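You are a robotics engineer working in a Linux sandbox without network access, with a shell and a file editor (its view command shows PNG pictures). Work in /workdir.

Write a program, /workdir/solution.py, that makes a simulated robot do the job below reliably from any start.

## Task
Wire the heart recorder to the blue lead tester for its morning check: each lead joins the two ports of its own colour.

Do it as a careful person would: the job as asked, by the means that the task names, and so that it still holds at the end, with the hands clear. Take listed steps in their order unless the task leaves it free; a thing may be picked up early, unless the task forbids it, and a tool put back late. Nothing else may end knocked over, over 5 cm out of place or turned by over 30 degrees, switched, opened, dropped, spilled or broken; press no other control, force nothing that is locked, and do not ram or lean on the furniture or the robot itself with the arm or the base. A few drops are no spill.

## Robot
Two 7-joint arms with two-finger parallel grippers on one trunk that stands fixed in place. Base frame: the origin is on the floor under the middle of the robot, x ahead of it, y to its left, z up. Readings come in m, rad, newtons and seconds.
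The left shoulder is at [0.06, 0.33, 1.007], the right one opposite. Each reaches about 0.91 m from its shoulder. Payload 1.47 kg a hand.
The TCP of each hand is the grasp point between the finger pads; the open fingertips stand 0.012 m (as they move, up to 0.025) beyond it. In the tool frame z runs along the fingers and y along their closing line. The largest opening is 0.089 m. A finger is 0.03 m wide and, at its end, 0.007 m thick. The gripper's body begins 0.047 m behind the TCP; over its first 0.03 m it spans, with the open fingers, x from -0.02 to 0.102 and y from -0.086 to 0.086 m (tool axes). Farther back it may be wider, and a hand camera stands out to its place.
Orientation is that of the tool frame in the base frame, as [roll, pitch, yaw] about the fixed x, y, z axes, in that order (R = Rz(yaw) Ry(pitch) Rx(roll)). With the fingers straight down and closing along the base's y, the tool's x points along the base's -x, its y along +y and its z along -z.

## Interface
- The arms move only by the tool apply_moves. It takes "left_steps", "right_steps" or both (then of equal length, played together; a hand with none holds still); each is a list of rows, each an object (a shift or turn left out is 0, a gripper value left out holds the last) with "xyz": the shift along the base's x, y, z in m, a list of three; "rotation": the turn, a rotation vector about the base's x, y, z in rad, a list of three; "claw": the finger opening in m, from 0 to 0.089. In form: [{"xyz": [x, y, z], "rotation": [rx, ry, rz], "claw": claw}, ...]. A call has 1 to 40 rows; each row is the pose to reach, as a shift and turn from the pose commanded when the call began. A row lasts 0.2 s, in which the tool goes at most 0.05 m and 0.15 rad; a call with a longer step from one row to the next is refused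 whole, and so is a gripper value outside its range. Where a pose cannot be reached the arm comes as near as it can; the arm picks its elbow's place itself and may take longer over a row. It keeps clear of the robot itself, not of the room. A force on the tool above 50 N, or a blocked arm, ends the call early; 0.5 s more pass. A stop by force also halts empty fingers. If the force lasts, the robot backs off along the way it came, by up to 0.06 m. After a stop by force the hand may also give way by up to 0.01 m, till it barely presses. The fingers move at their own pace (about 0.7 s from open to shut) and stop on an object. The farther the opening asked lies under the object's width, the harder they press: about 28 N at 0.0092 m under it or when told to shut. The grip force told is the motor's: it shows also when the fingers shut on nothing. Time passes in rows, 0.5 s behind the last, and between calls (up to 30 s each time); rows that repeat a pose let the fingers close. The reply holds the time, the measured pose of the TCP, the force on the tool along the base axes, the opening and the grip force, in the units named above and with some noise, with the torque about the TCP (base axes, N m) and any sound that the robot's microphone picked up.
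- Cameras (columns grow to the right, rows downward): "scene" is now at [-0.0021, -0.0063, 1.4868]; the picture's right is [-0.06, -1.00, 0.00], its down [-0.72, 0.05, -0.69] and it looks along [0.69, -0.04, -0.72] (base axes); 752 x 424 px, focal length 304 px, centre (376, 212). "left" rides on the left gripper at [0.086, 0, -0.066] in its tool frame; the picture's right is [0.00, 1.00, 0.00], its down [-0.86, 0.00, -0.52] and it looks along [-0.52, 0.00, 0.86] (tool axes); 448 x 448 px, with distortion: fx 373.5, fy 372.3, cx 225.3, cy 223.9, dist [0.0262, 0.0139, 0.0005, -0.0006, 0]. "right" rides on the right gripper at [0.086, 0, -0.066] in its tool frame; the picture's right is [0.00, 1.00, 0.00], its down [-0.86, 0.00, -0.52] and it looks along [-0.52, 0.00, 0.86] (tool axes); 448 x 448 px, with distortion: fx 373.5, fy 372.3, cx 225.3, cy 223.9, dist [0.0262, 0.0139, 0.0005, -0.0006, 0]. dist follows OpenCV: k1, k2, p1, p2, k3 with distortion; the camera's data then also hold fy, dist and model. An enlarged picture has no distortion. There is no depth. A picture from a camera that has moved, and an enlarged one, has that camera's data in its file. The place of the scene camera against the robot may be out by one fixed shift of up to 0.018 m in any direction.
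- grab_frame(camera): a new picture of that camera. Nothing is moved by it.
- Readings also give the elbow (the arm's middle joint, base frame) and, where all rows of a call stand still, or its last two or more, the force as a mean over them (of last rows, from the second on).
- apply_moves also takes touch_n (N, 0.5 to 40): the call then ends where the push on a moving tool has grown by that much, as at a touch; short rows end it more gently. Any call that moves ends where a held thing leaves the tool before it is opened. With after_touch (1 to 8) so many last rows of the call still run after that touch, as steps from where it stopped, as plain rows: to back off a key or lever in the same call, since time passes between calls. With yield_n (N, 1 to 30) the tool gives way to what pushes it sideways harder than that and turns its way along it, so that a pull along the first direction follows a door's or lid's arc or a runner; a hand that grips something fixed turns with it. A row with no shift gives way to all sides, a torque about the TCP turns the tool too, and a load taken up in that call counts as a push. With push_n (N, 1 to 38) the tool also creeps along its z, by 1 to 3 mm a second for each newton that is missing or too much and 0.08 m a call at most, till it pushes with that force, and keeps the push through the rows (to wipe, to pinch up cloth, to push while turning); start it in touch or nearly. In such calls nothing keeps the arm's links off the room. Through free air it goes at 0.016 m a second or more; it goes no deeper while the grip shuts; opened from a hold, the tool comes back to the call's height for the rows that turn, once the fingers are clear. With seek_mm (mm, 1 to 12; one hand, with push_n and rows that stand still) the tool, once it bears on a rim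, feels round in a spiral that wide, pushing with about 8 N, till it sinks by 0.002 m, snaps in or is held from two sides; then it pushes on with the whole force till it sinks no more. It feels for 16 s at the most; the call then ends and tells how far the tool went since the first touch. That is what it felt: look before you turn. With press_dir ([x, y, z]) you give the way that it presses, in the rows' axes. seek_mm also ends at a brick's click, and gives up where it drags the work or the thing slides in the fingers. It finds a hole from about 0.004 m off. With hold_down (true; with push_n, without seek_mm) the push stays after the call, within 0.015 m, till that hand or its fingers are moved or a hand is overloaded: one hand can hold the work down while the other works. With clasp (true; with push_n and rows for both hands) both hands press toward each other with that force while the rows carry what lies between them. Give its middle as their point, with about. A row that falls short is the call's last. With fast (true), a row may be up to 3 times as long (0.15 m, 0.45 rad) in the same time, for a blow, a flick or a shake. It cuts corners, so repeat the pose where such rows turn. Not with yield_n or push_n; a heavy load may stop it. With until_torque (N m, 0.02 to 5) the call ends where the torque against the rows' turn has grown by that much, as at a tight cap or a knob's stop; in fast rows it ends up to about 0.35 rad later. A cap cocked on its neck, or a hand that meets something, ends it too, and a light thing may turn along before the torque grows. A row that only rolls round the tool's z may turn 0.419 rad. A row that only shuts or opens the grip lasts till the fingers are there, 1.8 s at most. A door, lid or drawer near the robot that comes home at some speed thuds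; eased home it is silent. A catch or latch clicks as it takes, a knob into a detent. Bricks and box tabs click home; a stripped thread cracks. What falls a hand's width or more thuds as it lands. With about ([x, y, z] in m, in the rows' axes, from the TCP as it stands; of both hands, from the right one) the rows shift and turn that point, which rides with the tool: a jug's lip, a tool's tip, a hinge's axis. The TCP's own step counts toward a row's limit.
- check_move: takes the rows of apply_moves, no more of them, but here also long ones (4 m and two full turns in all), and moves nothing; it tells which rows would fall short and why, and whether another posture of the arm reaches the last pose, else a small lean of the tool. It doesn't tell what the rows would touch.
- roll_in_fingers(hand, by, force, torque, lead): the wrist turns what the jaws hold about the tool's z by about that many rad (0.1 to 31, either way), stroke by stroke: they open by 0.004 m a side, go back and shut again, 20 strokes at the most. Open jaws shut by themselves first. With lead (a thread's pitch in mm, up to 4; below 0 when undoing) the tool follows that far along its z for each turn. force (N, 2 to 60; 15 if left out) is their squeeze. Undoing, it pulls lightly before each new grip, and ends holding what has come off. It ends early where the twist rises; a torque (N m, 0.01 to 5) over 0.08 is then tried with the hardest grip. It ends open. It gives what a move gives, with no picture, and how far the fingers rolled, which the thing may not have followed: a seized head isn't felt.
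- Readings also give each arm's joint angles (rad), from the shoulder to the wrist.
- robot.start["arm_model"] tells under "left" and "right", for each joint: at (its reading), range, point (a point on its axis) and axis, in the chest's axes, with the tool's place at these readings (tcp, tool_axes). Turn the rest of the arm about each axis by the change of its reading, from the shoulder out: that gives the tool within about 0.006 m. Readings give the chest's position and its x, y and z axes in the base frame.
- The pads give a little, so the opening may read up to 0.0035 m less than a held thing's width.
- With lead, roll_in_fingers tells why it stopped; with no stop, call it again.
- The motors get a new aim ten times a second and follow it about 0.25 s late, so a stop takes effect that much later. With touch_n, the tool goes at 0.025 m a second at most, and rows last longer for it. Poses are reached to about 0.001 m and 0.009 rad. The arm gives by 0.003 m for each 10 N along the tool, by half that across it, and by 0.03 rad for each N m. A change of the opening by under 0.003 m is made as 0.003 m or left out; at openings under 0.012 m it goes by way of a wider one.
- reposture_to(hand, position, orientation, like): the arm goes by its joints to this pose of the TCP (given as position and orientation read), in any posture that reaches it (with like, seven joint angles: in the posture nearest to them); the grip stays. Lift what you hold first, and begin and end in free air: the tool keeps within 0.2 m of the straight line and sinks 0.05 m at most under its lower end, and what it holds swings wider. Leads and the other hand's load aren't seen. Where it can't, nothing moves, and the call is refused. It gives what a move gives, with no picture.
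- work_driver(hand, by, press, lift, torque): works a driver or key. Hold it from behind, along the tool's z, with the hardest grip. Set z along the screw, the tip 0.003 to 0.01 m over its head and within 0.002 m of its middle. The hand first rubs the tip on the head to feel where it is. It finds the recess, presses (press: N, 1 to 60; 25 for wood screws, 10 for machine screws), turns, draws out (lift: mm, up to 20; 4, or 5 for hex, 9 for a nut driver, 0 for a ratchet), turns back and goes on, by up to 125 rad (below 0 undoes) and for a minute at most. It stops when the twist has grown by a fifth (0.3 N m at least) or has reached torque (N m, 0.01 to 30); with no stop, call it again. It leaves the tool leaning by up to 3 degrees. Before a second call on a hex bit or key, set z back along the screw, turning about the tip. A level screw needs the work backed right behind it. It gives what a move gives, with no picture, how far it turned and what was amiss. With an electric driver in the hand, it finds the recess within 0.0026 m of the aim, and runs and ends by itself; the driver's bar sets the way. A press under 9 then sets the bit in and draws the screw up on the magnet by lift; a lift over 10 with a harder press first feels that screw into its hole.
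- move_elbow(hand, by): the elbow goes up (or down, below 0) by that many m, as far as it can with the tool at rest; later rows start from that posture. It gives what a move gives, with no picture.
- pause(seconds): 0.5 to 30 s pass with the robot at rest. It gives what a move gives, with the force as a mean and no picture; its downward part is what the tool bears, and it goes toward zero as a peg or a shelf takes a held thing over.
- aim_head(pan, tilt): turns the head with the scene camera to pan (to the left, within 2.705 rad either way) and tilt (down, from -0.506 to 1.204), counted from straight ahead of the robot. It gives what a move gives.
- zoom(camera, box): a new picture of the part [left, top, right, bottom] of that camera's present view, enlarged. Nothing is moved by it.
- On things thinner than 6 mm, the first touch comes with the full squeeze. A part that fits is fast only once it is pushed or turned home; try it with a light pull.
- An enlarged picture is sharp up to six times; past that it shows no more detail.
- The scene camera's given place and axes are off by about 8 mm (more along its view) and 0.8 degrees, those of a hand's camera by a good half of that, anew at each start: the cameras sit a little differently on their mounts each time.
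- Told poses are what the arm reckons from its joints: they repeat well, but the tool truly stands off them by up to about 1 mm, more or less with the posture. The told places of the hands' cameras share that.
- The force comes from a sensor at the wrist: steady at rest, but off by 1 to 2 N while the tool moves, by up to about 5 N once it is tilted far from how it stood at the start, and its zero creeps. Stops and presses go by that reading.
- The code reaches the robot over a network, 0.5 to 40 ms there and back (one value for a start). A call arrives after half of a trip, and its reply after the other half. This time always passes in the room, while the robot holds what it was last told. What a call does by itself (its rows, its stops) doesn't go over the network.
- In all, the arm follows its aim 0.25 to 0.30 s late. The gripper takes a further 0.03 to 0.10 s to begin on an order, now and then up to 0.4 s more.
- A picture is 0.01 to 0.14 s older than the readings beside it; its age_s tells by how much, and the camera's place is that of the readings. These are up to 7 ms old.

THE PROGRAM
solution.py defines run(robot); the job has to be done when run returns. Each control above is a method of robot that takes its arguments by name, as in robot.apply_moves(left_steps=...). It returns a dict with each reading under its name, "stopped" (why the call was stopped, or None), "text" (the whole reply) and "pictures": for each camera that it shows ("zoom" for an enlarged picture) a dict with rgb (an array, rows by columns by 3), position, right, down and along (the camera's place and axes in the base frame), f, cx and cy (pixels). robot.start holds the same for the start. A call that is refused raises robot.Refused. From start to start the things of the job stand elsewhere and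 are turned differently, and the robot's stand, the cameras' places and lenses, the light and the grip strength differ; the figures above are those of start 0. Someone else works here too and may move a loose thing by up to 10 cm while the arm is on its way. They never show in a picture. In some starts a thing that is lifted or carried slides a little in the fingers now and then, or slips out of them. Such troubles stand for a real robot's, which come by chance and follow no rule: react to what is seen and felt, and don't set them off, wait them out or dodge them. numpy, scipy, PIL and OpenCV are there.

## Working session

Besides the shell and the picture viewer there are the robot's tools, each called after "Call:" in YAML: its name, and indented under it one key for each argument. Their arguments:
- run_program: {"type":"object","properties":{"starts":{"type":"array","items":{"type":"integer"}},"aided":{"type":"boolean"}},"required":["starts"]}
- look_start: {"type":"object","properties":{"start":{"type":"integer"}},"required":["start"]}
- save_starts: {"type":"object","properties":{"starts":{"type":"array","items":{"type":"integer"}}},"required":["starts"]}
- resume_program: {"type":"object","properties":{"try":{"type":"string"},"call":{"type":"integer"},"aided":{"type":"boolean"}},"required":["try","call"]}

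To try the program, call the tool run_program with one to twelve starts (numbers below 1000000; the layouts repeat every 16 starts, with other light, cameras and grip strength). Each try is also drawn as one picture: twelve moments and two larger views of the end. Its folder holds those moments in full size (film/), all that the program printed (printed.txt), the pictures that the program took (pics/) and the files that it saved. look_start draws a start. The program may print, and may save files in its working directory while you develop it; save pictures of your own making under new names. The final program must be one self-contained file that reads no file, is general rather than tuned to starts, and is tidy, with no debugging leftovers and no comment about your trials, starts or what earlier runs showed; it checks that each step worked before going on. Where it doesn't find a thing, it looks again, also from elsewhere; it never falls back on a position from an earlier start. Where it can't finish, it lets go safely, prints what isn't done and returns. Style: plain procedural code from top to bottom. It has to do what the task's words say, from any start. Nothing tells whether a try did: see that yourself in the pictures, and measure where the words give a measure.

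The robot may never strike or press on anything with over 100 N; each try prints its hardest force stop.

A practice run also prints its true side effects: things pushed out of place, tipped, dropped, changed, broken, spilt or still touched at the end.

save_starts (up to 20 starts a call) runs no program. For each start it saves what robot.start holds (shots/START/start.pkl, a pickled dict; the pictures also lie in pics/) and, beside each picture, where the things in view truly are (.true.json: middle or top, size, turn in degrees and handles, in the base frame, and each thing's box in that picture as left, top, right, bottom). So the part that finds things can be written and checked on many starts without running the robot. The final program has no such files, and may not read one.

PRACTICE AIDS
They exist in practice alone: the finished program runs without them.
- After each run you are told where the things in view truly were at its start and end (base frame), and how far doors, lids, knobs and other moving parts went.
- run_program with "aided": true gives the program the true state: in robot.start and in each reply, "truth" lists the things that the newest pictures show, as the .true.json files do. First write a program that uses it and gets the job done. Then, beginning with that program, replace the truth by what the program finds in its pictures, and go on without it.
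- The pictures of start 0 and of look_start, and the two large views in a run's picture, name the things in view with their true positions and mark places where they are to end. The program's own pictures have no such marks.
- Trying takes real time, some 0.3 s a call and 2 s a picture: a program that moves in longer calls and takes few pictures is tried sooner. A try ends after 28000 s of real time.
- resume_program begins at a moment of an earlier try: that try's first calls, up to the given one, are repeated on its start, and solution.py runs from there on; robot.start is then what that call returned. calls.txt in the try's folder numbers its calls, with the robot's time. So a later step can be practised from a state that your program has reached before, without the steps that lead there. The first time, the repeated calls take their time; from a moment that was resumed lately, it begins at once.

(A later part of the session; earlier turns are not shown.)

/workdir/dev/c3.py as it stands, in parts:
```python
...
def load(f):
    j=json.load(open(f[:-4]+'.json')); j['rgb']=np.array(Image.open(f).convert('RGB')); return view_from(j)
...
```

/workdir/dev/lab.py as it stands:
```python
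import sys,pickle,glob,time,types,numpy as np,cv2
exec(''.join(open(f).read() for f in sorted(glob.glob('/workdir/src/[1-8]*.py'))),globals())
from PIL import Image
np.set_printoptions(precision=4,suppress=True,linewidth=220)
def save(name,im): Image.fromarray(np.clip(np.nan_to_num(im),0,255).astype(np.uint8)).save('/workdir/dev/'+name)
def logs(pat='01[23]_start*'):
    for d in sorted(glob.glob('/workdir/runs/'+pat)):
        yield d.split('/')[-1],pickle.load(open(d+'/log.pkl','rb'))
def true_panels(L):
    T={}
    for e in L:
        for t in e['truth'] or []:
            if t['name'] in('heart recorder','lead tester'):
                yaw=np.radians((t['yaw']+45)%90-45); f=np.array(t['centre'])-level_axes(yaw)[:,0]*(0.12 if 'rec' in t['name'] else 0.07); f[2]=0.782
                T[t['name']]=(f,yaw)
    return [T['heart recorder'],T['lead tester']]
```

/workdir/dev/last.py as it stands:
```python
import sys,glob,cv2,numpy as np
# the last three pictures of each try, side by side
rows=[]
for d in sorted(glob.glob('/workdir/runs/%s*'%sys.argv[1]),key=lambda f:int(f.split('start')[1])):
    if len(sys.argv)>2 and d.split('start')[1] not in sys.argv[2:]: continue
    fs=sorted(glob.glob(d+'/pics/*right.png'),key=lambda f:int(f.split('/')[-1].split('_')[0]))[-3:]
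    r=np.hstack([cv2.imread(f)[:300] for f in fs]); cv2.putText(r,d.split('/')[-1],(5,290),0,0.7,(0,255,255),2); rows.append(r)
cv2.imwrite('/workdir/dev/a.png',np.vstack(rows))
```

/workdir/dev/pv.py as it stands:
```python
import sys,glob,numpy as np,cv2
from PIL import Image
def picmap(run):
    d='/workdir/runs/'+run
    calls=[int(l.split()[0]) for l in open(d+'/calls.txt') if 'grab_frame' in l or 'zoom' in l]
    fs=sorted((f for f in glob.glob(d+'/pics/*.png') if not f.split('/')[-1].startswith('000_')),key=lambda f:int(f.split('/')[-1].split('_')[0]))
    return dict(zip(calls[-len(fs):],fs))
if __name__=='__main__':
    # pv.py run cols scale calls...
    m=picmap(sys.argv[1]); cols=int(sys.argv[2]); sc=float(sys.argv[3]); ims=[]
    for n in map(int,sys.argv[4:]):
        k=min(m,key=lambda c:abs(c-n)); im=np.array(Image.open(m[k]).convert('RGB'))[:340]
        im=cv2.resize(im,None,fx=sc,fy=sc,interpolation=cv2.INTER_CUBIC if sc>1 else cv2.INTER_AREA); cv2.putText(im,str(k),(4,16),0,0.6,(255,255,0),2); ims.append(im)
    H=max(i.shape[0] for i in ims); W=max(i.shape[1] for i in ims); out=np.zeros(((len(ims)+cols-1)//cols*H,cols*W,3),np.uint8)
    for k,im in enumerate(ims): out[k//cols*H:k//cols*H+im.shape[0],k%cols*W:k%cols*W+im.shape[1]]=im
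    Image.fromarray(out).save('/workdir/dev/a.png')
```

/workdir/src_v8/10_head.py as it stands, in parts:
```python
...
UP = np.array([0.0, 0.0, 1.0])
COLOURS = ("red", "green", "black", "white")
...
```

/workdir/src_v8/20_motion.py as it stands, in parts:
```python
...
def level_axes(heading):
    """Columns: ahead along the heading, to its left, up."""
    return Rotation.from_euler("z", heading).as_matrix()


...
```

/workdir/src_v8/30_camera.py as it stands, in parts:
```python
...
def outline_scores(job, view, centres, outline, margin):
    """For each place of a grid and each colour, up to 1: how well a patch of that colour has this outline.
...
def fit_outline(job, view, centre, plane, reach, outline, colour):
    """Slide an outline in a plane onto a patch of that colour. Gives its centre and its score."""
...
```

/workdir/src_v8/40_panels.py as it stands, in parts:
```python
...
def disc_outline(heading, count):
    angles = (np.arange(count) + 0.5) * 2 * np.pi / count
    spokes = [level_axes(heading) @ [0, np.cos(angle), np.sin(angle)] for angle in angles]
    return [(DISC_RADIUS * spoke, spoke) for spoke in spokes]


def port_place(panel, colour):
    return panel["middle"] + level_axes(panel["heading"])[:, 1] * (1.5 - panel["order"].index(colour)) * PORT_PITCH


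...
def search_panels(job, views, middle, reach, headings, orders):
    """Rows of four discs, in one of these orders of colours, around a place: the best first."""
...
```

Call:
run_program:
  starts: [1001,2002,3003,4004,5005,6006,7007,8008,9008,10005,11015,12014]

```text
start 1001: the program ran to its end; ended at 1356 s after 664 calls; force stops 0; side effects: none; picture: runs/042_start1001/film.png
truly, at the start (base frame, m): green lead middle [0.606, -0.367, 0.742]; green plug middle [0.588, -0.172, 0.746], turned 11.0 degrees; green plug middle [0.624, -0.563, 0.746], turned 11.0 degrees; white lead middle [0.628, -0.238, 0.742]; white plug middle [0.626, -0.043, 0.746], turned 6.0 degrees; white plug middle [0.63, -0.435, 0.746], turned 6.0 degrees; red lead middle [0.707, -0.374, 0.755]; red plug middle [0.686, -0.189, 0.746], turned -161.0 degrees; red plug middle [0.689, -0.564, 0.746], turned -9.0 degrees; black lead middle [0.699, -0.292, 0.742]; black plug middle [0.701, -0.097, 0.746], turned 5.0 degrees; black plug middle [0.699, -0.487, 0.746], turned 7.0 degrees; round tape measure middle [0.65, 0.03, 0.749], turned -90.0 degrees; rounds card middle [0.695, 0.129, 0.797], turned -180.0 degrees; small ward tablet middle [0.695, 0.205, 0.802], turned -180.0 degrees; desk file holder middle [0.695, 0.17, 0.76], turned -90.0 degrees
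truly, at the end (base frame, m): green lead middle [0.648, -0.348, 0.769]; green plug middle [0.734, -0.211, 0.782], turned 86.0 degrees; green plug middle [0.718, -0.482, 0.782], turned 93.0 degrees; white lead middle [0.643, -0.268, 0.765]; white plug middle [0.729, -0.127, 0.782], turned 90.0 degrees; white plug middle [0.718, -0.398, 0.782], turned -94.0 degrees; red lead middle [0.633, -0.35, 0.776]; red plug middle [0.737, -0.252, 0.782], turned 94.0 degrees; red plug middle [0.718, -0.44, 0.782], turned 86.0 degrees; black lead middle [0.636, -0.271, 0.765]; black plug middle [0.732, -0.169, 0.782], turned -86.0 degrees; black plug middle [0.718, -0.356, 0.782], turned -91.0 degrees; lead tester middle [0.8, -0.419, 0.783], turned -90.0 degrees; orange clipboard pen flap middle [0.637, 0.41, 0.793], turned to 90.0 degrees (shut 0.0, open 91.0)
truly, parts that move: orange clipboard pen flap turns from 0 (shut) to 91 (open) degrees: 90 at the start, 90 to 90 on the way, 90 at the end
Done: each lead joins the two ports of its colour.

start 2002: the program ran to its end; ended at 1057 s after 547 calls; force stops 0; side effects: none; picture: runs/042_start2002/film.png
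truly, at the start (base frame, m): green lead middle [0.669, -0.386, 0.742]; green plug middle [0.669, -0.19, 0.746], turned 6.0 degrees; green plug middle [0.669, -0.582, 0.746], turned 6.0 degrees; white lead middle [0.56, -0.229, 0.742]; white plug middle [0.542, -0.034, 0.746], turned 11.0 degrees; white plug middle [0.578, -0.424, 0.746], turned 11.0 degrees; red lead middle [0.633, -0.307, 0.743]; red plug middle [0.63, -0.111, 0.746], turned 4.0 degrees; red plug middle [0.632, -0.503, 0.746], turned 5.0 degrees; black lead middle [0.622, -0.192, 0.742]; black plug middle [0.595, 0.002, 0.746], turned 14.0 degrees; black plug middle [0.649, -0.386, 0.746], turned 15.0 degrees; round tape measure middle [0.6, 0.08, 0.749], turned -90.0 degrees; rounds card middle [0.645, 0.179, 0.797], turned -180.0 degrees; thick memo pad middle [0.695, 0.073, 0.748], turned -87.0 degrees; small ward tablet middle [0.645, 0.255, 0.802], turned -180.0 degrees
truly, at the end (base frame, m): green lead middle [0.612, -0.289, 0.761]; green plug middle [0.691, -0.159, 0.782], turned 81.0 degrees; white lead middle [0.619, -0.207, 0.765]; white plug middle [0.688, -0.075, 0.782], turned -74.0 degrees; red lead middle [0.607, -0.318, 0.76]; red plug middle [0.692, -0.201, 0.782], turned -71.0 degrees; black lead middle [0.608, -0.21, 0.758]; black plug middle [0.689, -0.117, 0.782], turned -81.0 degrees; round tape measure middle [0.6, 0.08, 0.749], turned -90.0 degrees; thick memo pad middle [0.695, 0.073, 0.748], turned -87.0 degrees; rounds card middle [0.645, 0.179, 0.797], turned -180.0 degrees; heart recorder middle [0.822, -0.134, 0.783], turned -88.0 degrees; desk file holder middle [0.645, 0.22, 0.76], turned -90.0 degrees; small ward tablet middle [0.645, 0.255, 0.802], turned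 -180.0 degrees; orange clipboard pen flap middle [0.587, 0.46, 0.793], turned to 90.0 degrees (shut 0.0, open 91.0); chart marker middle [0.791, 0.145, 0.758], turned -90.0 degrees
truly, parts that move: orange clipboard pen flap turns from 0 (shut) to 91 (open) degrees: 90 at the start, 90 to 90 on the way, 90 at the end
Done: each lead joins the two ports of its colour.

start 3003: the program ran to its end; ended at 1054 s after 511 calls; force stops 0; side effects: none; picture: runs/042_start3003/film.png
truly, at the start (base frame, m): green lead middle [0.542, -0.287, 0.742]; green plug middle [0.537, -0.092, 0.746], turned 7.0 degrees; green plug middle [0.547, -0.483, 0.746], turned 7.0 degrees; white lead middle [0.583, -0.284, 0.742]; white plug middle [0.576, -0.089, 0.746], turned 8.0 degrees; white plug middle [0.589, -0.48, 0.746], turned 8.0 degrees; red lead middle [0.641, -0.296, 0.743]; red plug middle [0.642, -0.104, 0.746], turned 6.0 degrees; red plug middle [0.636, -0.491, 0.746], turned 15.0 degrees; black lead middle [0.655, -0.215, 0.743]; black plug middle [0.644, -0.022, 0.746], turned 11.0 degrees; black plug middle [0.659, -0.408, 0.746], turned -12.0 degrees; round tape measure middle [0.6, 0.08, 0.749], turned -90.0 degrees; rounds card middle [0.645, 0.178, 0.797], turned 180.0 degrees; thick memo pad middle [0.695, 0.073, 0.748], turned -87.0 degrees; small ward tablet middle [0.645, 0.255, 0.802], turned 180.0 degrees
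truly, at the end (base frame, m): green lead middle [0.63, -0.284, 0.762]; green plug middle [0.721, -0.162, 0.782], turned 25.0 degrees; green plug middle [0.713, -0.412, 0.782], turned 82.0 degrees; white lead middle [0.638, -0.206, 0.765]; white plug middle [0.709, -0.079, 0.782], turned 93.0 degrees; white plug middle [0.734, -0.33, 0.782], turned 82.0 degrees; red lead middle [0.642, -0.273, 0.76]; red plug middle [0.726, -0.204, 0.782], turned -78.0 degrees; red plug middle [0.724, -0.371, 0.782], turned 89.0 degrees; black lead middle [0.64, -0.203, 0.761]; black plug middle [0.715, -0.12, 0.782], turned -80.0 degrees; black plug middle [0.745, -0.29, 0.782], turned 77.0 degrees; lead tester middle [0.808, -0.372, 0.783], turned -105.0 degrees; orange clipboard pen flap middle [0.588, 0.46, 0.793], turned to 90.0 degrees (shut 0.0, open 91.0)
truly, parts that move: orange clipboard pen flap turns from 0 (shut) to 91 (open) degrees: 90 at the start, 90 to 90 on the way, 90 at the end
Done: each lead joins the two ports of its colour.

start 4004: the program ran to its end; ended at 1474 s after 739 calls; force stops 0; side effects: none; picture: runs/042_start4004/film.png
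truly, at the start (base frame, m): green lead middle [0.561, -0.173, 0.742]; green plug middle [0.55, 0.023, 0.746], turned 9.0 degrees; green plug middle [0.572, -0.369, 0.746], turned 10.0 degrees; white lead middle [0.565, 0.006, 0.742]; white plug middle [0.534, 0.2, 0.746], turned 12.0 degrees; white plug middle [0.582, -0.189, 0.746], turned 13.0 degrees; red lead middle [0.656, -0.163, 0.743]; red plug middle [0.629, 0.031, 0.746], turned 12.0 degrees; red plug middle [0.663, -0.357, 0.746], turned 14.0 degrees; black lead middle [0.619, -0.027, 0.743]; black plug middle [0.59, 0.159, 0.746], turned 16.0 degrees; black plug middle [0.634, -0.216, 0.746], turned -5.0 degrees; round tape measure middle [0.6, 0.23, 0.749], turned -90.0 degrees; rounds card middle [0.645, 0.328, 0.797], turned 180.0 degrees; thick memo pad middle [0.695, 0.223, 0.748], turned -87.0 degrees; small ward tablet middle [0.645, 0.405, 0.802], turned 180.0 degrees
truly, at the end (base frame, m): green lead middle [0.607, -0.136, 0.762]; green plug middle [0.67, -0.016, 0.782], turned -84.0 degrees; green plug middle [0.717, -0.262, 0.782], turned -121.0 degrees; white lead middle [0.627, -0.061, 0.765]; white plug middle [0.669, 0.068, 0.782], turned 47.0 degrees; white plug middle [0.748, -0.184, 0.782], turned -114.0 degrees; red lead middle [0.628, -0.132, 0.759]; red plug middle [0.67, -0.057, 0.782], turned -87.0 degrees; red plug middle [0.733, -0.223, 0.782], turned 72.0 degrees; black lead middle [0.635, -0.051, 0.757]; black plug middle [0.669, 0.026, 0.782], turned -96.0 degrees; black plug middle [0.764, -0.145, 0.782], turned -114.0 degrees; heart recorder middle [0.801, 0.007, 0.783], turned -89.0 degrees; lead tester middle [0.817, -0.235, 0.783], turned -112.0 degrees; thick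 memo pad middle [0.695, 0.223, 0.748], turned -87.0 degrees; round tape measure middle [0.6, 0.23, 0.749], turned -90.0 degrees
Done: each lead joins the two ports of its colour.

start 5005: the program ran to its end; ended at 1097 s after 577 calls; force stops 0; side effects: none; picture: runs/042_start5005/film.png
truly, at the start (base frame, m): green lead middle [0.523, -0.066, 0.742]; green plug middle [0.523, 0.13, 0.746], turned 6.0 degrees; green plug middle [0.524, -0.262, 0.746], turned 6.0 degrees; white lead middle [0.575, -0.115, 0.742]; white plug middle [0.564, 0.081, 0.746], turned 3.0 degrees; white plug middle [0.59, -0.311, 0.746], turned 10.0 degrees; red lead middle [0.639, -0.148, 0.743]; red plug middle [0.635, 0.048, 0.746], turned 5.0 degrees; red plug middle [0.64, -0.343, 0.746], turned 5.0 degrees; black lead middle [0.61, -0.031, 0.742]; black plug middle [0.561, 0.159, 0.746], turned 21.0 degrees; black plug middle [0.654, -0.222, 0.746], turned 119.0 degrees; round tape measure middle [0.6, 0.23, 0.749], turned -90.0 degrees; rounds card middle [0.645, 0.328, 0.797], turned 180.0 degrees; thick memo pad middle [0.695, 0.223, 0.748], turned -87.0 degrees; small ward tablet middle [0.645, 0.405, 0.802], turned 180.0 degrees
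truly, at the end (base frame, m): green lead middle [0.608, -0.153, 0.764]; green plug middle [0.695, -0.01, 0.782], turned -79.0 degrees; green plug middle [0.677, -0.282, 0.782], turned 96.0 degrees; white lead middle [0.602, -0.075, 0.764]; white plug middle [0.683, 0.073, 0.782], turned -69.0 degrees; white plug middle [0.676, -0.198, 0.782], turned 142.0 degrees; red lead middle [0.595, -0.17, 0.765]; red plug middle [0.701, -0.052, 0.782], turned -81.0 degrees; red plug middle [0.677, -0.24, 0.782], turned -90.0 degrees; black lead middle [0.594, -0.06, 0.759]; black plug middle [0.689, 0.032, 0.782], turned 94.0 degrees; black plug middle [0.676, -0.156, 0.782], turned 95.0 degrees; lead tester middle [0.759, -0.218, 0.783], turned -89.0 degrees; small ward tablet middle [0.645, 0.405, 0.802], turned 180.0 degrees
Done: each lead joins the two ports of its colour.

start 6006: the program ran to its end; ended at 1354 s after 691 calls; force stops 0; side effects: none; picture: runs/042_start6006/film.png
truly, at the start (base frame, m): green lead middle [0.534, -0.154, 0.742]; green plug middle [0.541, 0.042, 0.746], turned 4.0 degrees; green plug middle [0.527, -0.35, 0.746], turned 4.0 degrees; white lead middle [0.591, -0.043, 0.742]; white plug middle [0.61, 0.152, 0.746], turned 0.0 degrees; white plug middle [0.583, -0.239, 0.746], turned 2.0 degrees; red lead middle [0.612, -0.121, 0.742]; red plug middle [0.616, 0.077, 0.746], turned 0.0 degrees; red plug middle [0.581, -0.314, 0.746], turned -2.0 degrees; black lead middle [0.659, -0.07, 0.742]; black plug middle [0.664, 0.126, 0.746], turned 4.0 degrees; black plug middle [0.654, -0.266, 0.746], turned 5.0 degrees; round tape measure middle [0.6, 0.23, 0.749], turned -90.0 degrees; rounds card middle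 [0.645, 0.328, 0.797], turned 180.0 degrees; thick memo pad middle [0.695, 0.223, 0.748], turned -87.0 degrees; small ward tablet middle [0.645, 0.405, 0.802], turned 180.0 degrees
truly, at the end (base frame, m): green lead middle [0.598, -0.123, 0.765]; green plug middle [0.687, 0.008, 0.782], turned -89.0 degrees; green plug middle [0.671, -0.249, 0.782], turned 97.0 degrees; white lead middle [0.597, -0.04, 0.764]; white plug middle [0.687, 0.092, 0.782], turned -86.0 degrees; white plug middle [0.671, -0.165, 0.782], turned 93.0 degrees; red lead middle [0.591, -0.102, 0.758]; red plug middle [0.687, -0.034, 0.782], turned 83.0 degrees; red plug middle [0.671, -0.207, 0.782], turned 92.0 degrees; black lead middle [0.583, -0.038, 0.761]; black plug middle [0.687, 0.05, 0.782], turned 91.0 degrees; black plug middle [0.671, -0.123, 0.782], turned 90.0 degrees; lead tester middle [0.753, -0.186, 0.783], turned -90.0 degrees; small ward tablet middle [0.645, 0.405, 0.802], turned 180.0 degrees
Done: each lead joins the two ports of its colour.

start 7007: the program ran to its end; ended at 5422 s after 3202 calls; force stops 0; side effects: none; picture: runs/042_start7007/film.png
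truly, at the start (base frame, m): green lead middle [0.565, -0.233, 0.742]; green plug middle [0.551, -0.038, 0.746], turned 13.0 degrees; green plug middle [0.601, -0.427, 0.746], turned 13.0 degrees; white lead middle [0.592, -0.045, 0.744]; white plug middle [0.601, 0.149, 0.746], turned -2.0 degrees; white plug middle [0.574, -0.238, 0.746], turned 173.0 degrees; red lead middle [0.599, -0.101, 0.743]; red plug middle [0.569, 0.087, 0.746], turned 9.0 degrees; red plug middle [0.616, -0.293, 0.746], turned 15.0 degrees; black lead middle [0.657, -0.067, 0.742]; black plug middle [0.648, 0.128, 0.746], turned 8.0 degrees; black plug middle [0.666, -0.263, 0.746], turned 9.0 degrees; round tape measure middle [0.6, 0.23, 0.749], turned -90.0 degrees
truly, at the end (base frame, m): green lead middle [0.615, -0.14, 0.769]; green plug middle [0.682, 0.006, 0.782], turned -91.0 degrees; white lead middle [0.561, -0.1, 0.752]; white plug middle [0.587, 0.038, 0.746], turned -67.0 degrees; red lead middle [0.597, -0.131, 0.759]; red plug middle [0.681, -0.036, 0.782], turned -85.0 degrees; black lead middle [0.599, -0.047, 0.761]; black plug middle [0.684, 0.047, 0.782], turned -97.0 degrees; round tape measure middle [0.6, 0.23, 0.749], turned -90.0 degrees; heart recorder middle [0.815, 0.021, 0.783], turned -92.0 degrees; thick memo pad middle [0.695, 0.223, 0.748], turned -87.0 degrees; lead tester middle [0.782, -0.202, 0.782], turned -88.0 degrees; rounds card middle [0.645, 0.328, 0.797], turned 180.0 degrees; chart marker middle [0.791, 0.295, 0.758], turned -90.0 degrees; desk file holder middle [0.645, 0.37, 0.76], turned -90.0 degrees; small ward tablet middle [0.645, 0.405, 0.802], turned 180.0 degrees
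Not done: the white lead isn't in the recorder.

start 8008: the program ran to its end; ended at 1338 s after 661 calls; force stops 0; side effects: none; picture: runs/042_start8008/film.png
truly, at the start (base frame, m): green lead middle [0.57, -0.369, 0.742]; green plug middle [0.559, -0.174, 0.746], turned 28.0 degrees; green plug middle [0.598, -0.566, 0.746], turned 4.0 degrees; white lead middle [0.615, -0.254, 0.742]; white plug middle [0.624, -0.06, 0.746], turned 5.0 degrees; white plug middle [0.608, -0.449, 0.746], turned 2.0 degrees; red lead middle [0.639, -0.24, 0.743]; red plug middle [0.589, -0.05, 0.746], turned -167.0 degrees; red plug middle [0.667, -0.433, 0.746], turned 9.0 degrees; black lead middle [0.704, -0.347, 0.742]; black plug middle [0.709, -0.152, 0.746], turned 4.0 degrees; black plug middle [0.7, -0.543, 0.746], turned 5.0 degrees; round tape measure middle [0.65, 0.03, 0.749], turned -90.0 degrees; rounds card middle [0.695, 0.128, 0.797], turned 180.0 degrees; small ward tablet middle [0.695, 0.205, 0.802], turned 180.0 degrees
truly, at the end (base frame, m): green lead middle [0.653, -0.348, 0.763]; green plug middle [0.742, -0.208, 0.782], turned -66.0 degrees; white lead middle [0.656, -0.268, 0.764]; white plug middle [0.735, -0.125, 0.782], turned -4.0 degrees; red lead middle [0.656, -0.329, 0.76]; red plug middle [0.746, -0.25, 0.782], turned 97.0 degrees; black lead middle [0.651, -0.293, 0.759]; black plug middle [0.738, -0.166, 0.782], turned -84.0 degrees; round tape measure middle [0.65, 0.03, 0.749], turned -90.0 degrees; thick memo pad middle [0.745, 0.023, 0.748], turned -87.0 degrees; rounds card middle [0.695, 0.128, 0.797], turned 180.0 degrees; heart recorder middle [0.872, -0.176, 0.783], turned -85.0 degrees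; desk file holder middle [0.695, 0.17, 0.76], turned -90.0 degrees; small ward tablet middle [0.695, 0.205, 0.802], turned 180.0 degrees; chart marker middle [0.841, 0.095, 0.758], turned -90.0 degrees; orange clipboard pen flap middle [0.638, 0.41, 0.793], turned to 90.0 degrees (shut 0.0, open 91.0)
truly, parts that move: orange clipboard pen flap turns from 0 (shut) to 91 (open) degrees: 90 at the start, 90 to 90 on the way, 90 at the end
Done: each lead joins the two ports of its colour.

start 9008: the program ran to its end; ended at 1287 s after 655 calls; force stops 1, the hardest at 50 N; side effects: none; picture: runs/042_start9008/film.png
truly, at the start (base frame, m): green lead middle [0.546, -0.152, 0.742]; green plug middle [0.564, 0.043, 0.746], turned -119.0 degrees; green plug middle [0.529, -0.347, 0.746], turned 0.0 degrees; white lead middle [0.585, -0.051, 0.743]; white plug middle [0.576, 0.14, 0.746], turned -2.0 degrees; white plug middle [0.581, -0.241, 0.746], turned -10.0 degrees; red lead middle [0.638, -0.152, 0.743]; red plug middle [0.624, 0.042, 0.746], turned -4.0 degrees; red plug middle [0.654, -0.345, 0.746], turned 76.0 degrees; black lead middle [0.642, -0.077, 0.743]; black plug middle [0.637, 0.119, 0.746], turned 14.0 degrees; black plug middle [0.654, -0.272, 0.746], turned -23.0 degrees; lead tester middle [0.759, -0.194, 0.782], turned -94.0 degrees; round tape measure middle [0.6, 0.23, 0.749], turned -90.0 degrees
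truly, at the end (base frame, m): green lead middle [0.599, -0.122, 0.759]; green plug middle [0.684, 0.007, 0.782], turned -82.0 degrees; green plug middle [0.672, -0.25, 0.782], turned -104.0 degrees; white lead middle [0.601, -0.042, 0.761]; white plug middle [0.681, 0.091, 0.782], turned -82.0 degrees; white plug middle [0.679, -0.166, 0.782], turned 91.0 degrees; red lead middle [0.583, -0.115, 0.762]; red plug middle [0.685, -0.035, 0.782], turned 89.0 degrees; red plug middle [0.676, -0.208, 0.782], turned 87.0 degrees; black lead middle [0.595, -0.06, 0.764]; black plug middle [0.683, 0.049, 0.782], turned -87.0 degrees; black plug middle [0.682, -0.125, 0.782], turned 89.0 degrees; lead tester middle [0.759, -0.194, 0.783], turned -94.0 degrees; small ward tablet middle [0.645, 0.405, 0.802], turned -180.0 degrees
Done: each lead joins the two ports of its colour.

start 10005: the program ran to its end; ended at 1639 s after 830 calls; force stops 0; side effects: none; picture: runs/042_start10005/film.png
truly, at the start (base frame, m): green lead middle [0.546, -0.093, 0.742]; green plug middle [0.553, 0.102, 0.746], turned 4.0 degrees; green plug middle [0.539, -0.289, 0.746], turned 4.0 degrees; white lead middle [0.578, -0.06, 0.742]; white plug middle [0.583, 0.136, 0.746], turned 4.0 degrees; white plug middle [0.573, -0.256, 0.746], turned 4.0 degrees; red lead middle [0.651, -0.21, 0.742]; red plug middle [0.614, -0.015, 0.746], turned 21.0 degrees; red plug middle [0.729, -0.39, 0.746], turned 22.0 degrees; black lead middle [0.637, -0.08, 0.743]; black plug middle [0.623, 0.117, 0.746], turned 7.0 degrees; black plug middle [0.636, -0.275, 0.746], turned 4.0 degrees; round tape measure middle [0.6, 0.23, 0.749], turned -90.0 degrees; rounds card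 middle [0.645, 0.328, 0.797], turned 180.0 degrees; thick memo pad middle [0.695, 0.223, 0.748], turned -87.0 degrees; small ward tablet middle [0.645, 0.405, 0.802], turned 180.0 degrees
truly, at the end (base frame, m): green lead middle [0.603, -0.132, 0.763]; green plug middle [0.688, 0.003, 0.782], turned 46.0 degrees; white lead middle [0.614, -0.054, 0.765]; white plug middle [0.692, 0.087, 0.782], turned -85.0 degrees; red lead middle [0.625, -0.134, 0.784]; red plug middle [0.686, -0.039, 0.782], turned 88.0 degrees; black lead middle [0.593, -0.043, 0.762]; black plug middle [0.69, 0.045, 0.782], turned 85.0 degrees; round tape measure middle [0.6, 0.23, 0.749], turned -90.0 degrees; rounds card middle [0.645, 0.328, 0.797], turned 180.0 degrees; thick memo pad middle [0.701, 0.223, 0.748], turned -80.0 degrees; heart recorder middle [0.821, 0.017, 0.783], turned -93.0 degrees; desk file holder middle [0.645, 0.37, 0.76], turned -90.0 degrees; small ward tablet middle [0.645, 0.405, 0.802], turned 180.0 degrees; chart marker middle [0.791, 0.295, 0.758], turned -90.0 degrees
Done: each lead joins the two ports of its colour.

start 11015: the program ran to its end; ended at 1218 s after 627 calls; force stops 0; side effects: none; picture: runs/042_start11015/film.png
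truly, at the start (base frame, m): green lead middle [0.536, -0.26, 0.742]; green plug middle [0.534, -0.064, 0.746], turned 6.0 degrees; green plug middle [0.538, -0.456, 0.746], turned 7.0 degrees; white lead middle [0.669, -0.251, 0.742]; white plug middle [0.682, -0.057, 0.746], turned 2.0 degrees; white plug middle [0.656, -0.445, 0.746], turned 3.0 degrees; red lead middle [0.618, -0.155, 0.742]; red plug middle [0.618, 0.041, 0.746], turned 6.0 degrees; red plug middle [0.617, -0.351, 0.746], turned 6.0 degrees; black lead middle [0.652, -0.181, 0.744]; black plug middle [0.648, 0.013, 0.746], turned -1.0 degrees; black plug middle [0.661, -0.375, 0.746], turned -175.0 degrees; round tape measure middle [0.6, 0.13, 0.749], turned -90.0 degrees; rounds card middle [0.645, 0.228, 0.797], turned 180.0 degrees; small ward tablet middle [0.645, 0.305, 0.802], turned 180.0 degrees; thick memo pad middle [0.695, 0.123, 0.748], turned -87.0 degrees
truly, at the end (base frame, m): green lead middle [0.607, -0.23, 0.766]; green plug middle [0.704, -0.102, 0.782], turned 69.0 degrees; green plug middle [0.676, -0.357, 0.782], turned 93.0 degrees; white lead middle [0.609, -0.152, 0.761]; white plug middle [0.702, -0.019, 0.782], turned -82.0 degrees; white plug middle [0.679, -0.273, 0.782], turned 93.0 degrees; red lead middle [0.618, -0.193, 0.759]; red plug middle [0.705, -0.144, 0.782], turned -92.0 degrees; red plug middle [0.678, -0.315, 0.782], turned -124.0 degrees; black lead middle [0.597, -0.163, 0.757]; black plug middle [0.703, -0.06, 0.782], turned 90.0 degrees; black plug middle [0.68, -0.231, 0.782], turned 94.0 degrees; lead tester middle [0.76, -0.296, 0.783], turned -92.0 degrees; orange clipboard pen flap middle [0.588, 0.51, 0.793], turned to 90.0 degrees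 (shut 0.0, open 91.0)
truly, parts that move: orange clipboard pen flap turns from 0 (shut) to 91 (open) degrees: 90 at the start, 90 to 90 on the way, 90 at the end
Done: each lead joins the two ports of its colour.

start 12014: the program ran to its end; ended at 1182 s after 612 calls; force stops 0; side effects: none; picture: runs/042_start12014/film.png
truly, at the start (base frame, m): green lead middle [0.527, -0.082, 0.742]; green plug middle [0.53, 0.114, 0.746], turned 5.0 degrees; green plug middle [0.523, -0.278, 0.746], turned 5.0 degrees; white lead middle [0.579, -0.13, 0.743]; white plug middle [0.58, 0.064, 0.746], turned -2.0 degrees; white plug middle [0.583, -0.325, 0.746], turned 152.0 degrees; red lead middle [0.598, -0.041, 0.742]; red plug middle [0.58, 0.154, 0.746], turned 9.0 degrees; red plug middle [0.612, -0.236, 0.746], turned 7.0 degrees; black lead middle [0.658, -0.072, 0.742]; black plug middle [0.667, 0.124, 0.746], turned 3.0 degrees; black plug middle [0.65, -0.268, 0.746], turned 3.0 degrees; round tape measure middle [0.6, 0.23, 0.749], turned -90.0 degrees; rounds card middle [0.645, 0.328, 0.797], turned 180.0 degrees; thick memo pad middle [0.695, 0.223, 0.748], turned -87.0 degrees; small ward tablet middle [0.645, 0.405, 0.802], turned 180.0 degrees
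truly, at the end (base frame, m): green lead middle [0.613, -0.133, 0.764]; green plug middle [0.686, 0.008, 0.782], turned -93.0 degrees; green plug middle [0.689, -0.271, 0.782], turned 161.0 degrees; white lead middle [0.618, -0.054, 0.768]; white plug middle [0.692, 0.091, 0.782], turned 88.0 degrees; white plug middle [0.696, -0.187, 0.782], turned 130.0 degrees; red lead middle [0.596, -0.12, 0.759]; red plug middle [0.684, -0.034, 0.782], turned 73.0 degrees; red plug middle [0.693, -0.229, 0.782], turned 88.0 degrees; black lead middle [0.604, -0.04, 0.761]; black plug middle [0.689, 0.05, 0.782], turned -91.0 degrees; black plug middle [0.7, -0.145, 0.782], turned 89.0 degrees; lead tester middle [0.776, -0.215, 0.783], turned -95.0 degrees; small ward tablet middle [0.645, 0.405, 0.802], turned 180.0 degrees
Done: each lead joins the two ports of its colour.
```

```bash
cd /workdir && wc -l runs/042_start7007/calls.txt && sed -n 1,5p runs/042_start7007/calls.txt | cut -c1-300; grep -n -i "force\|stop" runs/042_start9008/calls.txt | cut -c1-260 | head; ls runs/042_start7007; grep -n grab_frame runs/042_start7007/calls.txt | awk -F: '{print $2}' | awk '{printf "%s ",$1}' | cut -c1-1500
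```

```text
3201 runs/042_start7007/calls.txt
1 2.0 s apply_moves
2 7.1 s reposture_to
3 11.3 s reposture_to
4 12.4 s reposture_to
5 12.4 s grab_frame
calls.txt
film
film.png
pics
printed.txt
solution.py
5 7 9 13 16 19 21 24 38 40 42 45 67 69 71 74 89 94 126 128 131 134 156 158 160 163 178 181 211 213 216 219 235 238 270 272 274 278 294 297 333 335 337 340 363 365 367 372 390 393 425 427 430 434 436 452 456 459 478 480 482 486 488 510 512 514 518 540 542 544 548 565 568 605 607 609 613 634 636 638 642 663 665 667 672 688 691 725 727 729 733 735 756 758 760 765 767 783 787 790 806 808 810 815 817 838 840 842 846 848 862 866 869 884 886 888 892 894 908 912 915 930 932 934 938 940 954 958 961 978 980 982 986 988 1010 1012 1014 1018 1020 1043 1045 1047 1051 1053 1069 1072 1075 1094 1096 1098 1102 1104 1118 1122 1125 1141 1143 1145 1149 1163 1167 1170 1187 1189 1191 1195 1197 1211 1215 1218 1221 1295 1297 1299 1303 1305 1319 1322 1397 1399 1401 1405 1407 1421 1424 1491 1493 1495 1499 1501 1515 1518 1591 1593 1595 1599 1601 1623 1625 1627 1631 1633 1649 1652 1724 1726 1728 1733 1735 1751 1755 1759 1778 1780 1782 1787 1789 1812 1814 1816 1823 1825 1841 1845 1848 1851 1923 1925 1927 1931 1933 1958 1960 1962 1966 1968 1982 1985 2054 2056 2058 2062 2076 2079 2152 2154 2156 2160 2162 2178 2181 2184 2207 2209 2211 2215 2217 2240 2242 2244 2248 2250 2264 2268 2271 2286 2288 2290 2294 2296 2312 2315 2318 2343 2345 2348 2351 2353 2367 2371 2374 2395 2397 2399 2403 2405 2419 2423 2426 2443 2445 2447 2451 2453 2467 2470 2473 2496 2498 2500 2504 2506 2531 2533 2536 2540 2554 2557 2560 2577 2579 2581 2585 2587 2601 2604 2607 2624 2626 2628 2632 2634 2658 2660 2663 2666 2668 2689 2691 2694 2697 
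```

```bash
cd /workdir && python3 dev/last.py 042 2002 7007 8008 10005
```

```text
(no output)
```

View /workdir/dev/a.png

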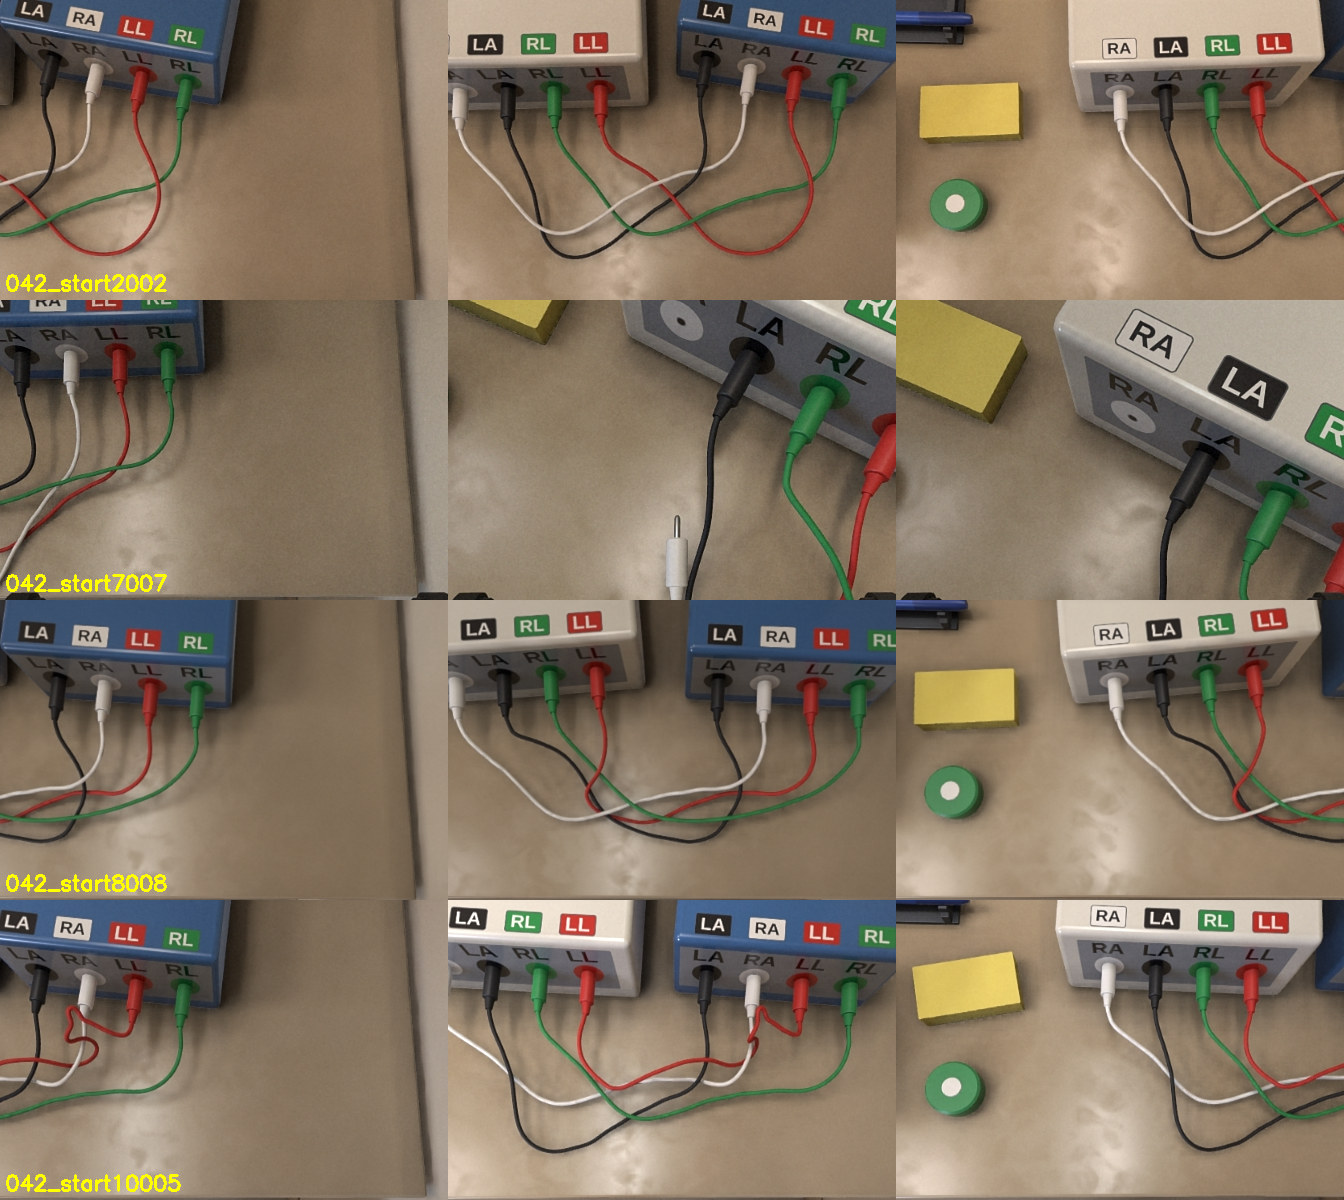

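```bash
cd /workdir && python3 dev/pv.py 042_start7007 4 0.75 430 434 452 456 459 478 486 510 518 548 565 568 613 642 672 688 691 733 783 787
```

```text
(no output)
```

View /workdir/dev/a.png

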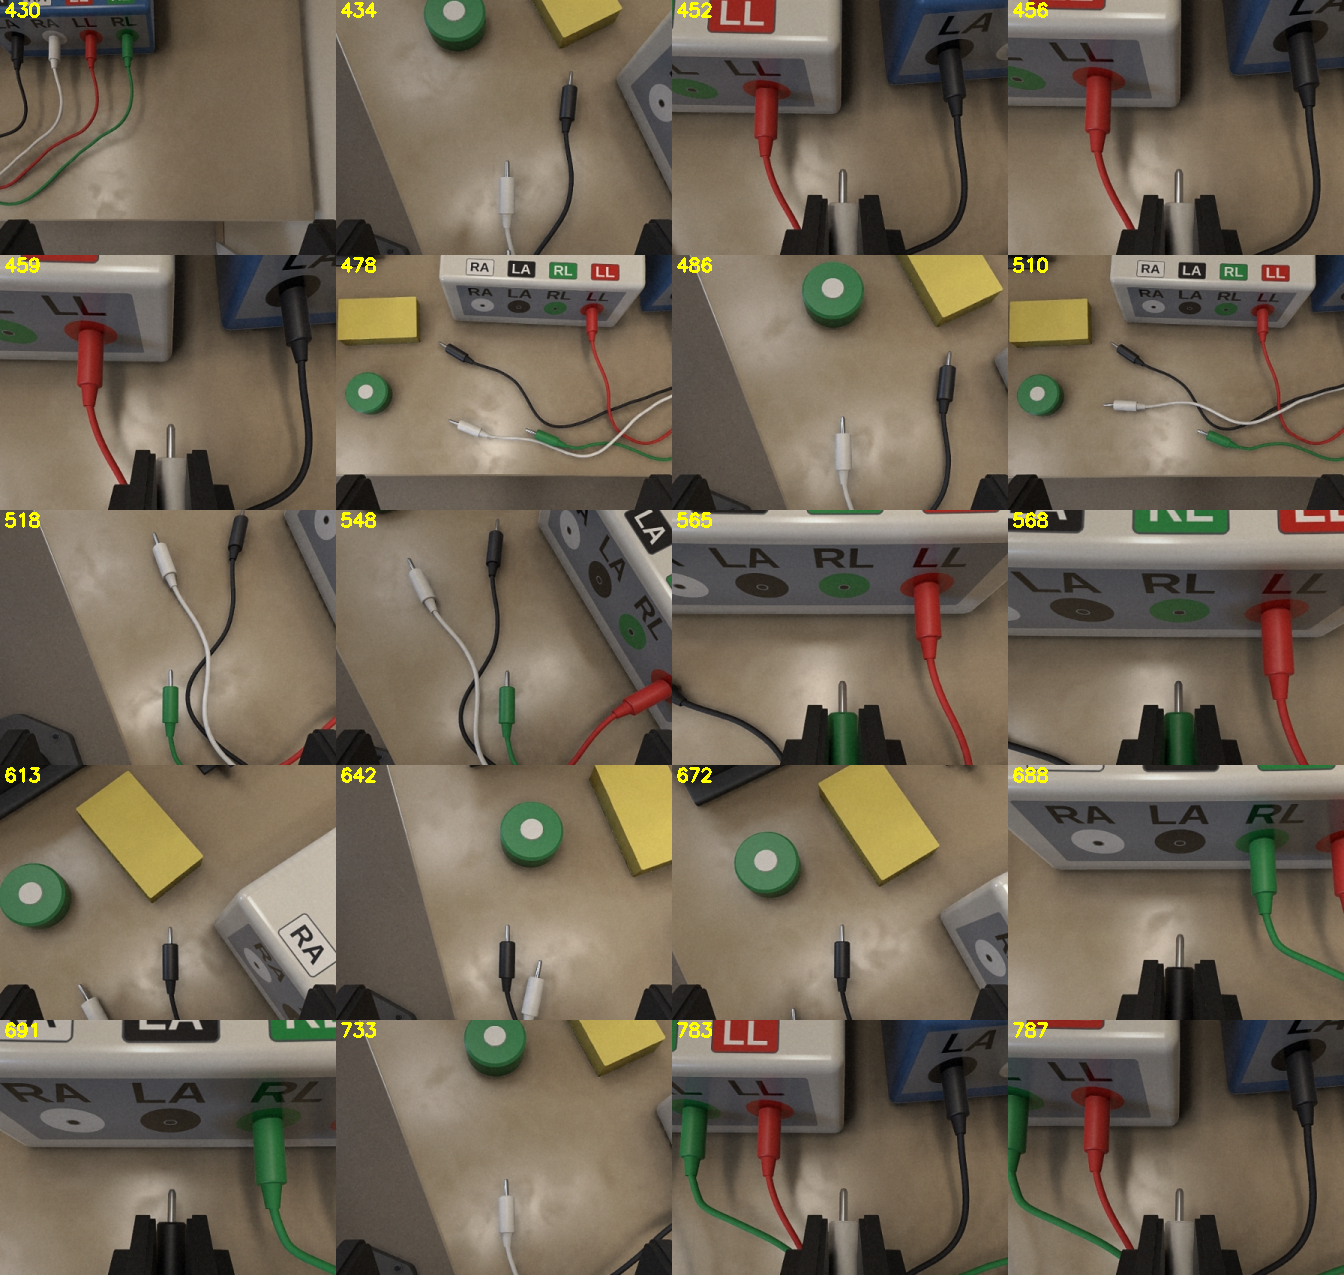

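```bash
cd /workdir/dev && cat c3.py | head -12; python3 pv.py 042_start7007 3 1 5 7 9 13 16 19; cat > h1.py <<'E'
from lab import *
from c3 import load
from pv import picmap
run=sys.argv[1]; m=picmap(run); calls=sorted(m)
job={'mount':np.zeros(6),'bench':0.74}
headings, orders = np.radians(np.arange(-32, 33, 4)), list(itertools.permutations(COLOURS))
V=[load(m[c]) for c in calls[:5]]
found=search_panels(job,V[:3],np.array([0.72,-0.1,0.782]),(0.15,0.4),headings,orders)
def show(p): print('%.2f'%p['score'],p['middle'],'%.0f'%np.degrees(p['heading']),p['order'])
seen=set()
for p in found:
    k=(p['order'],p['middle'][1]>-0.1)
    if k not in seen and len(seen)<6: seen.add(k); show(p)
rec=max([found[0], next(panel for panel in found if abs(panel["middle"][1] - found[0]["middle"][1]) > 0.16)],key=lambda p:p['middle'][1])
print('near'); seen=set()
for p in search_panels(job,V[3:4],rec['middle'],(0.11,0.11),headings,orders):
    if p['order'] not in seen and len(seen)<4:
        seen.add(p['order']); show(p)
        pl=(UP,level_axes(p['heading'])[:,1])
        print('   ',[(c,round(float(outline_scores(job,V[3],port_place(p,c)[None,None],disc_outline(p['heading'],8),0.003)[0,0,COLOURS.index(c)]),2),round(float(fit_outline(job,V[3],port_place(p,c),pl,0.009,disc_outline(p['heading'],32),c)[1]),2)) for c in p['order']])
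E
python3 h1.py 042_start7007
```

```text
from lab import *
import json,re
from pv import picmap
def load(f):
    j=json.load(open(f[:-4]+'.json')); j['rgb']=np.array(Image.open(f).convert('RGB')); return view_from(j)
def plug_score(job,views,panel,colour):
    ahead,left,_=level_axes(panel['heading']).T
    outline=[(side*PLUG_RADIUS*left-back*ahead,side*left) for side in(-1,1) for back in(0.012,0.017,0.022,0.027)]
    centres=grid(port_place(panel,colour),steps(ahead,0.002,0.002),steps(left,0.004,0.001))
    return max(outline_scores(job,view,centres,outline,0.002)[...,COLOURS.index(colour)].max() for view in views)
def find_edge(job,views):
    middle=np.mean([p['middle'] for p in job['panels']],axis=0)*[1,1,0]+[-0.2,0,job['bench']]
0.85 [0.7021 0.0306 0.782 ] -4 ('white', 'black', 'green', 'red')
0.81 [ 0.72  -0.202  0.782] 0 ('black', 'white', 'red', 'green')
0.74 [ 0.7215 -0.241   0.782 ] 0 ('white', 'red', 'green', 'black')
0.70 [ 0.72  -0.163  0.782] 0 ('green', 'black', 'white', 'red')
0.70 [ 0.6993 -0.0083  0.782 ] -4 ('black', 'green', 'red', 'white')
0.67 [ 0.6975 -0.0563  0.782 ] -4 ('green', 'red', 'black', 'white')
near
0.72 [ 0.7004 -0.0144  0.782 ] -4 ('black', 'green', 'red', 'white')
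    [('black', 0.83, 0.82), ('green', 0.87, 0.64), ('red', 0.74, 0.88), ('white', 0.46, 0.34)]
0.68 [0.7048 0.0274 0.782 ] -4 ('white', 'black', 'green', 'red')
    [('white', 0.45, 0.47), ('black', 0.68, 0.68), ('green', 0.83, 0.59), ('red', 0.78, 0.84)]
0.60 [0.705  0.0725 0.782 ] -4 ('red', 'white', 'black', 'green')
    [('red', 0.03, 0.0), ('white', 0.86, 0.55), ('black', 0.99, 0.92), ('green', 0.51, 0.68)]
0.56 [ 0.7004 -0.0144  0.782 ] -4 ('red', 'green', 'black', 'white')
    [('red', 0.27, 0.18), ('green', 0.87, 0.64), ('black', 0.66, 0.82), ('white', 0.46, 0.34)]
```

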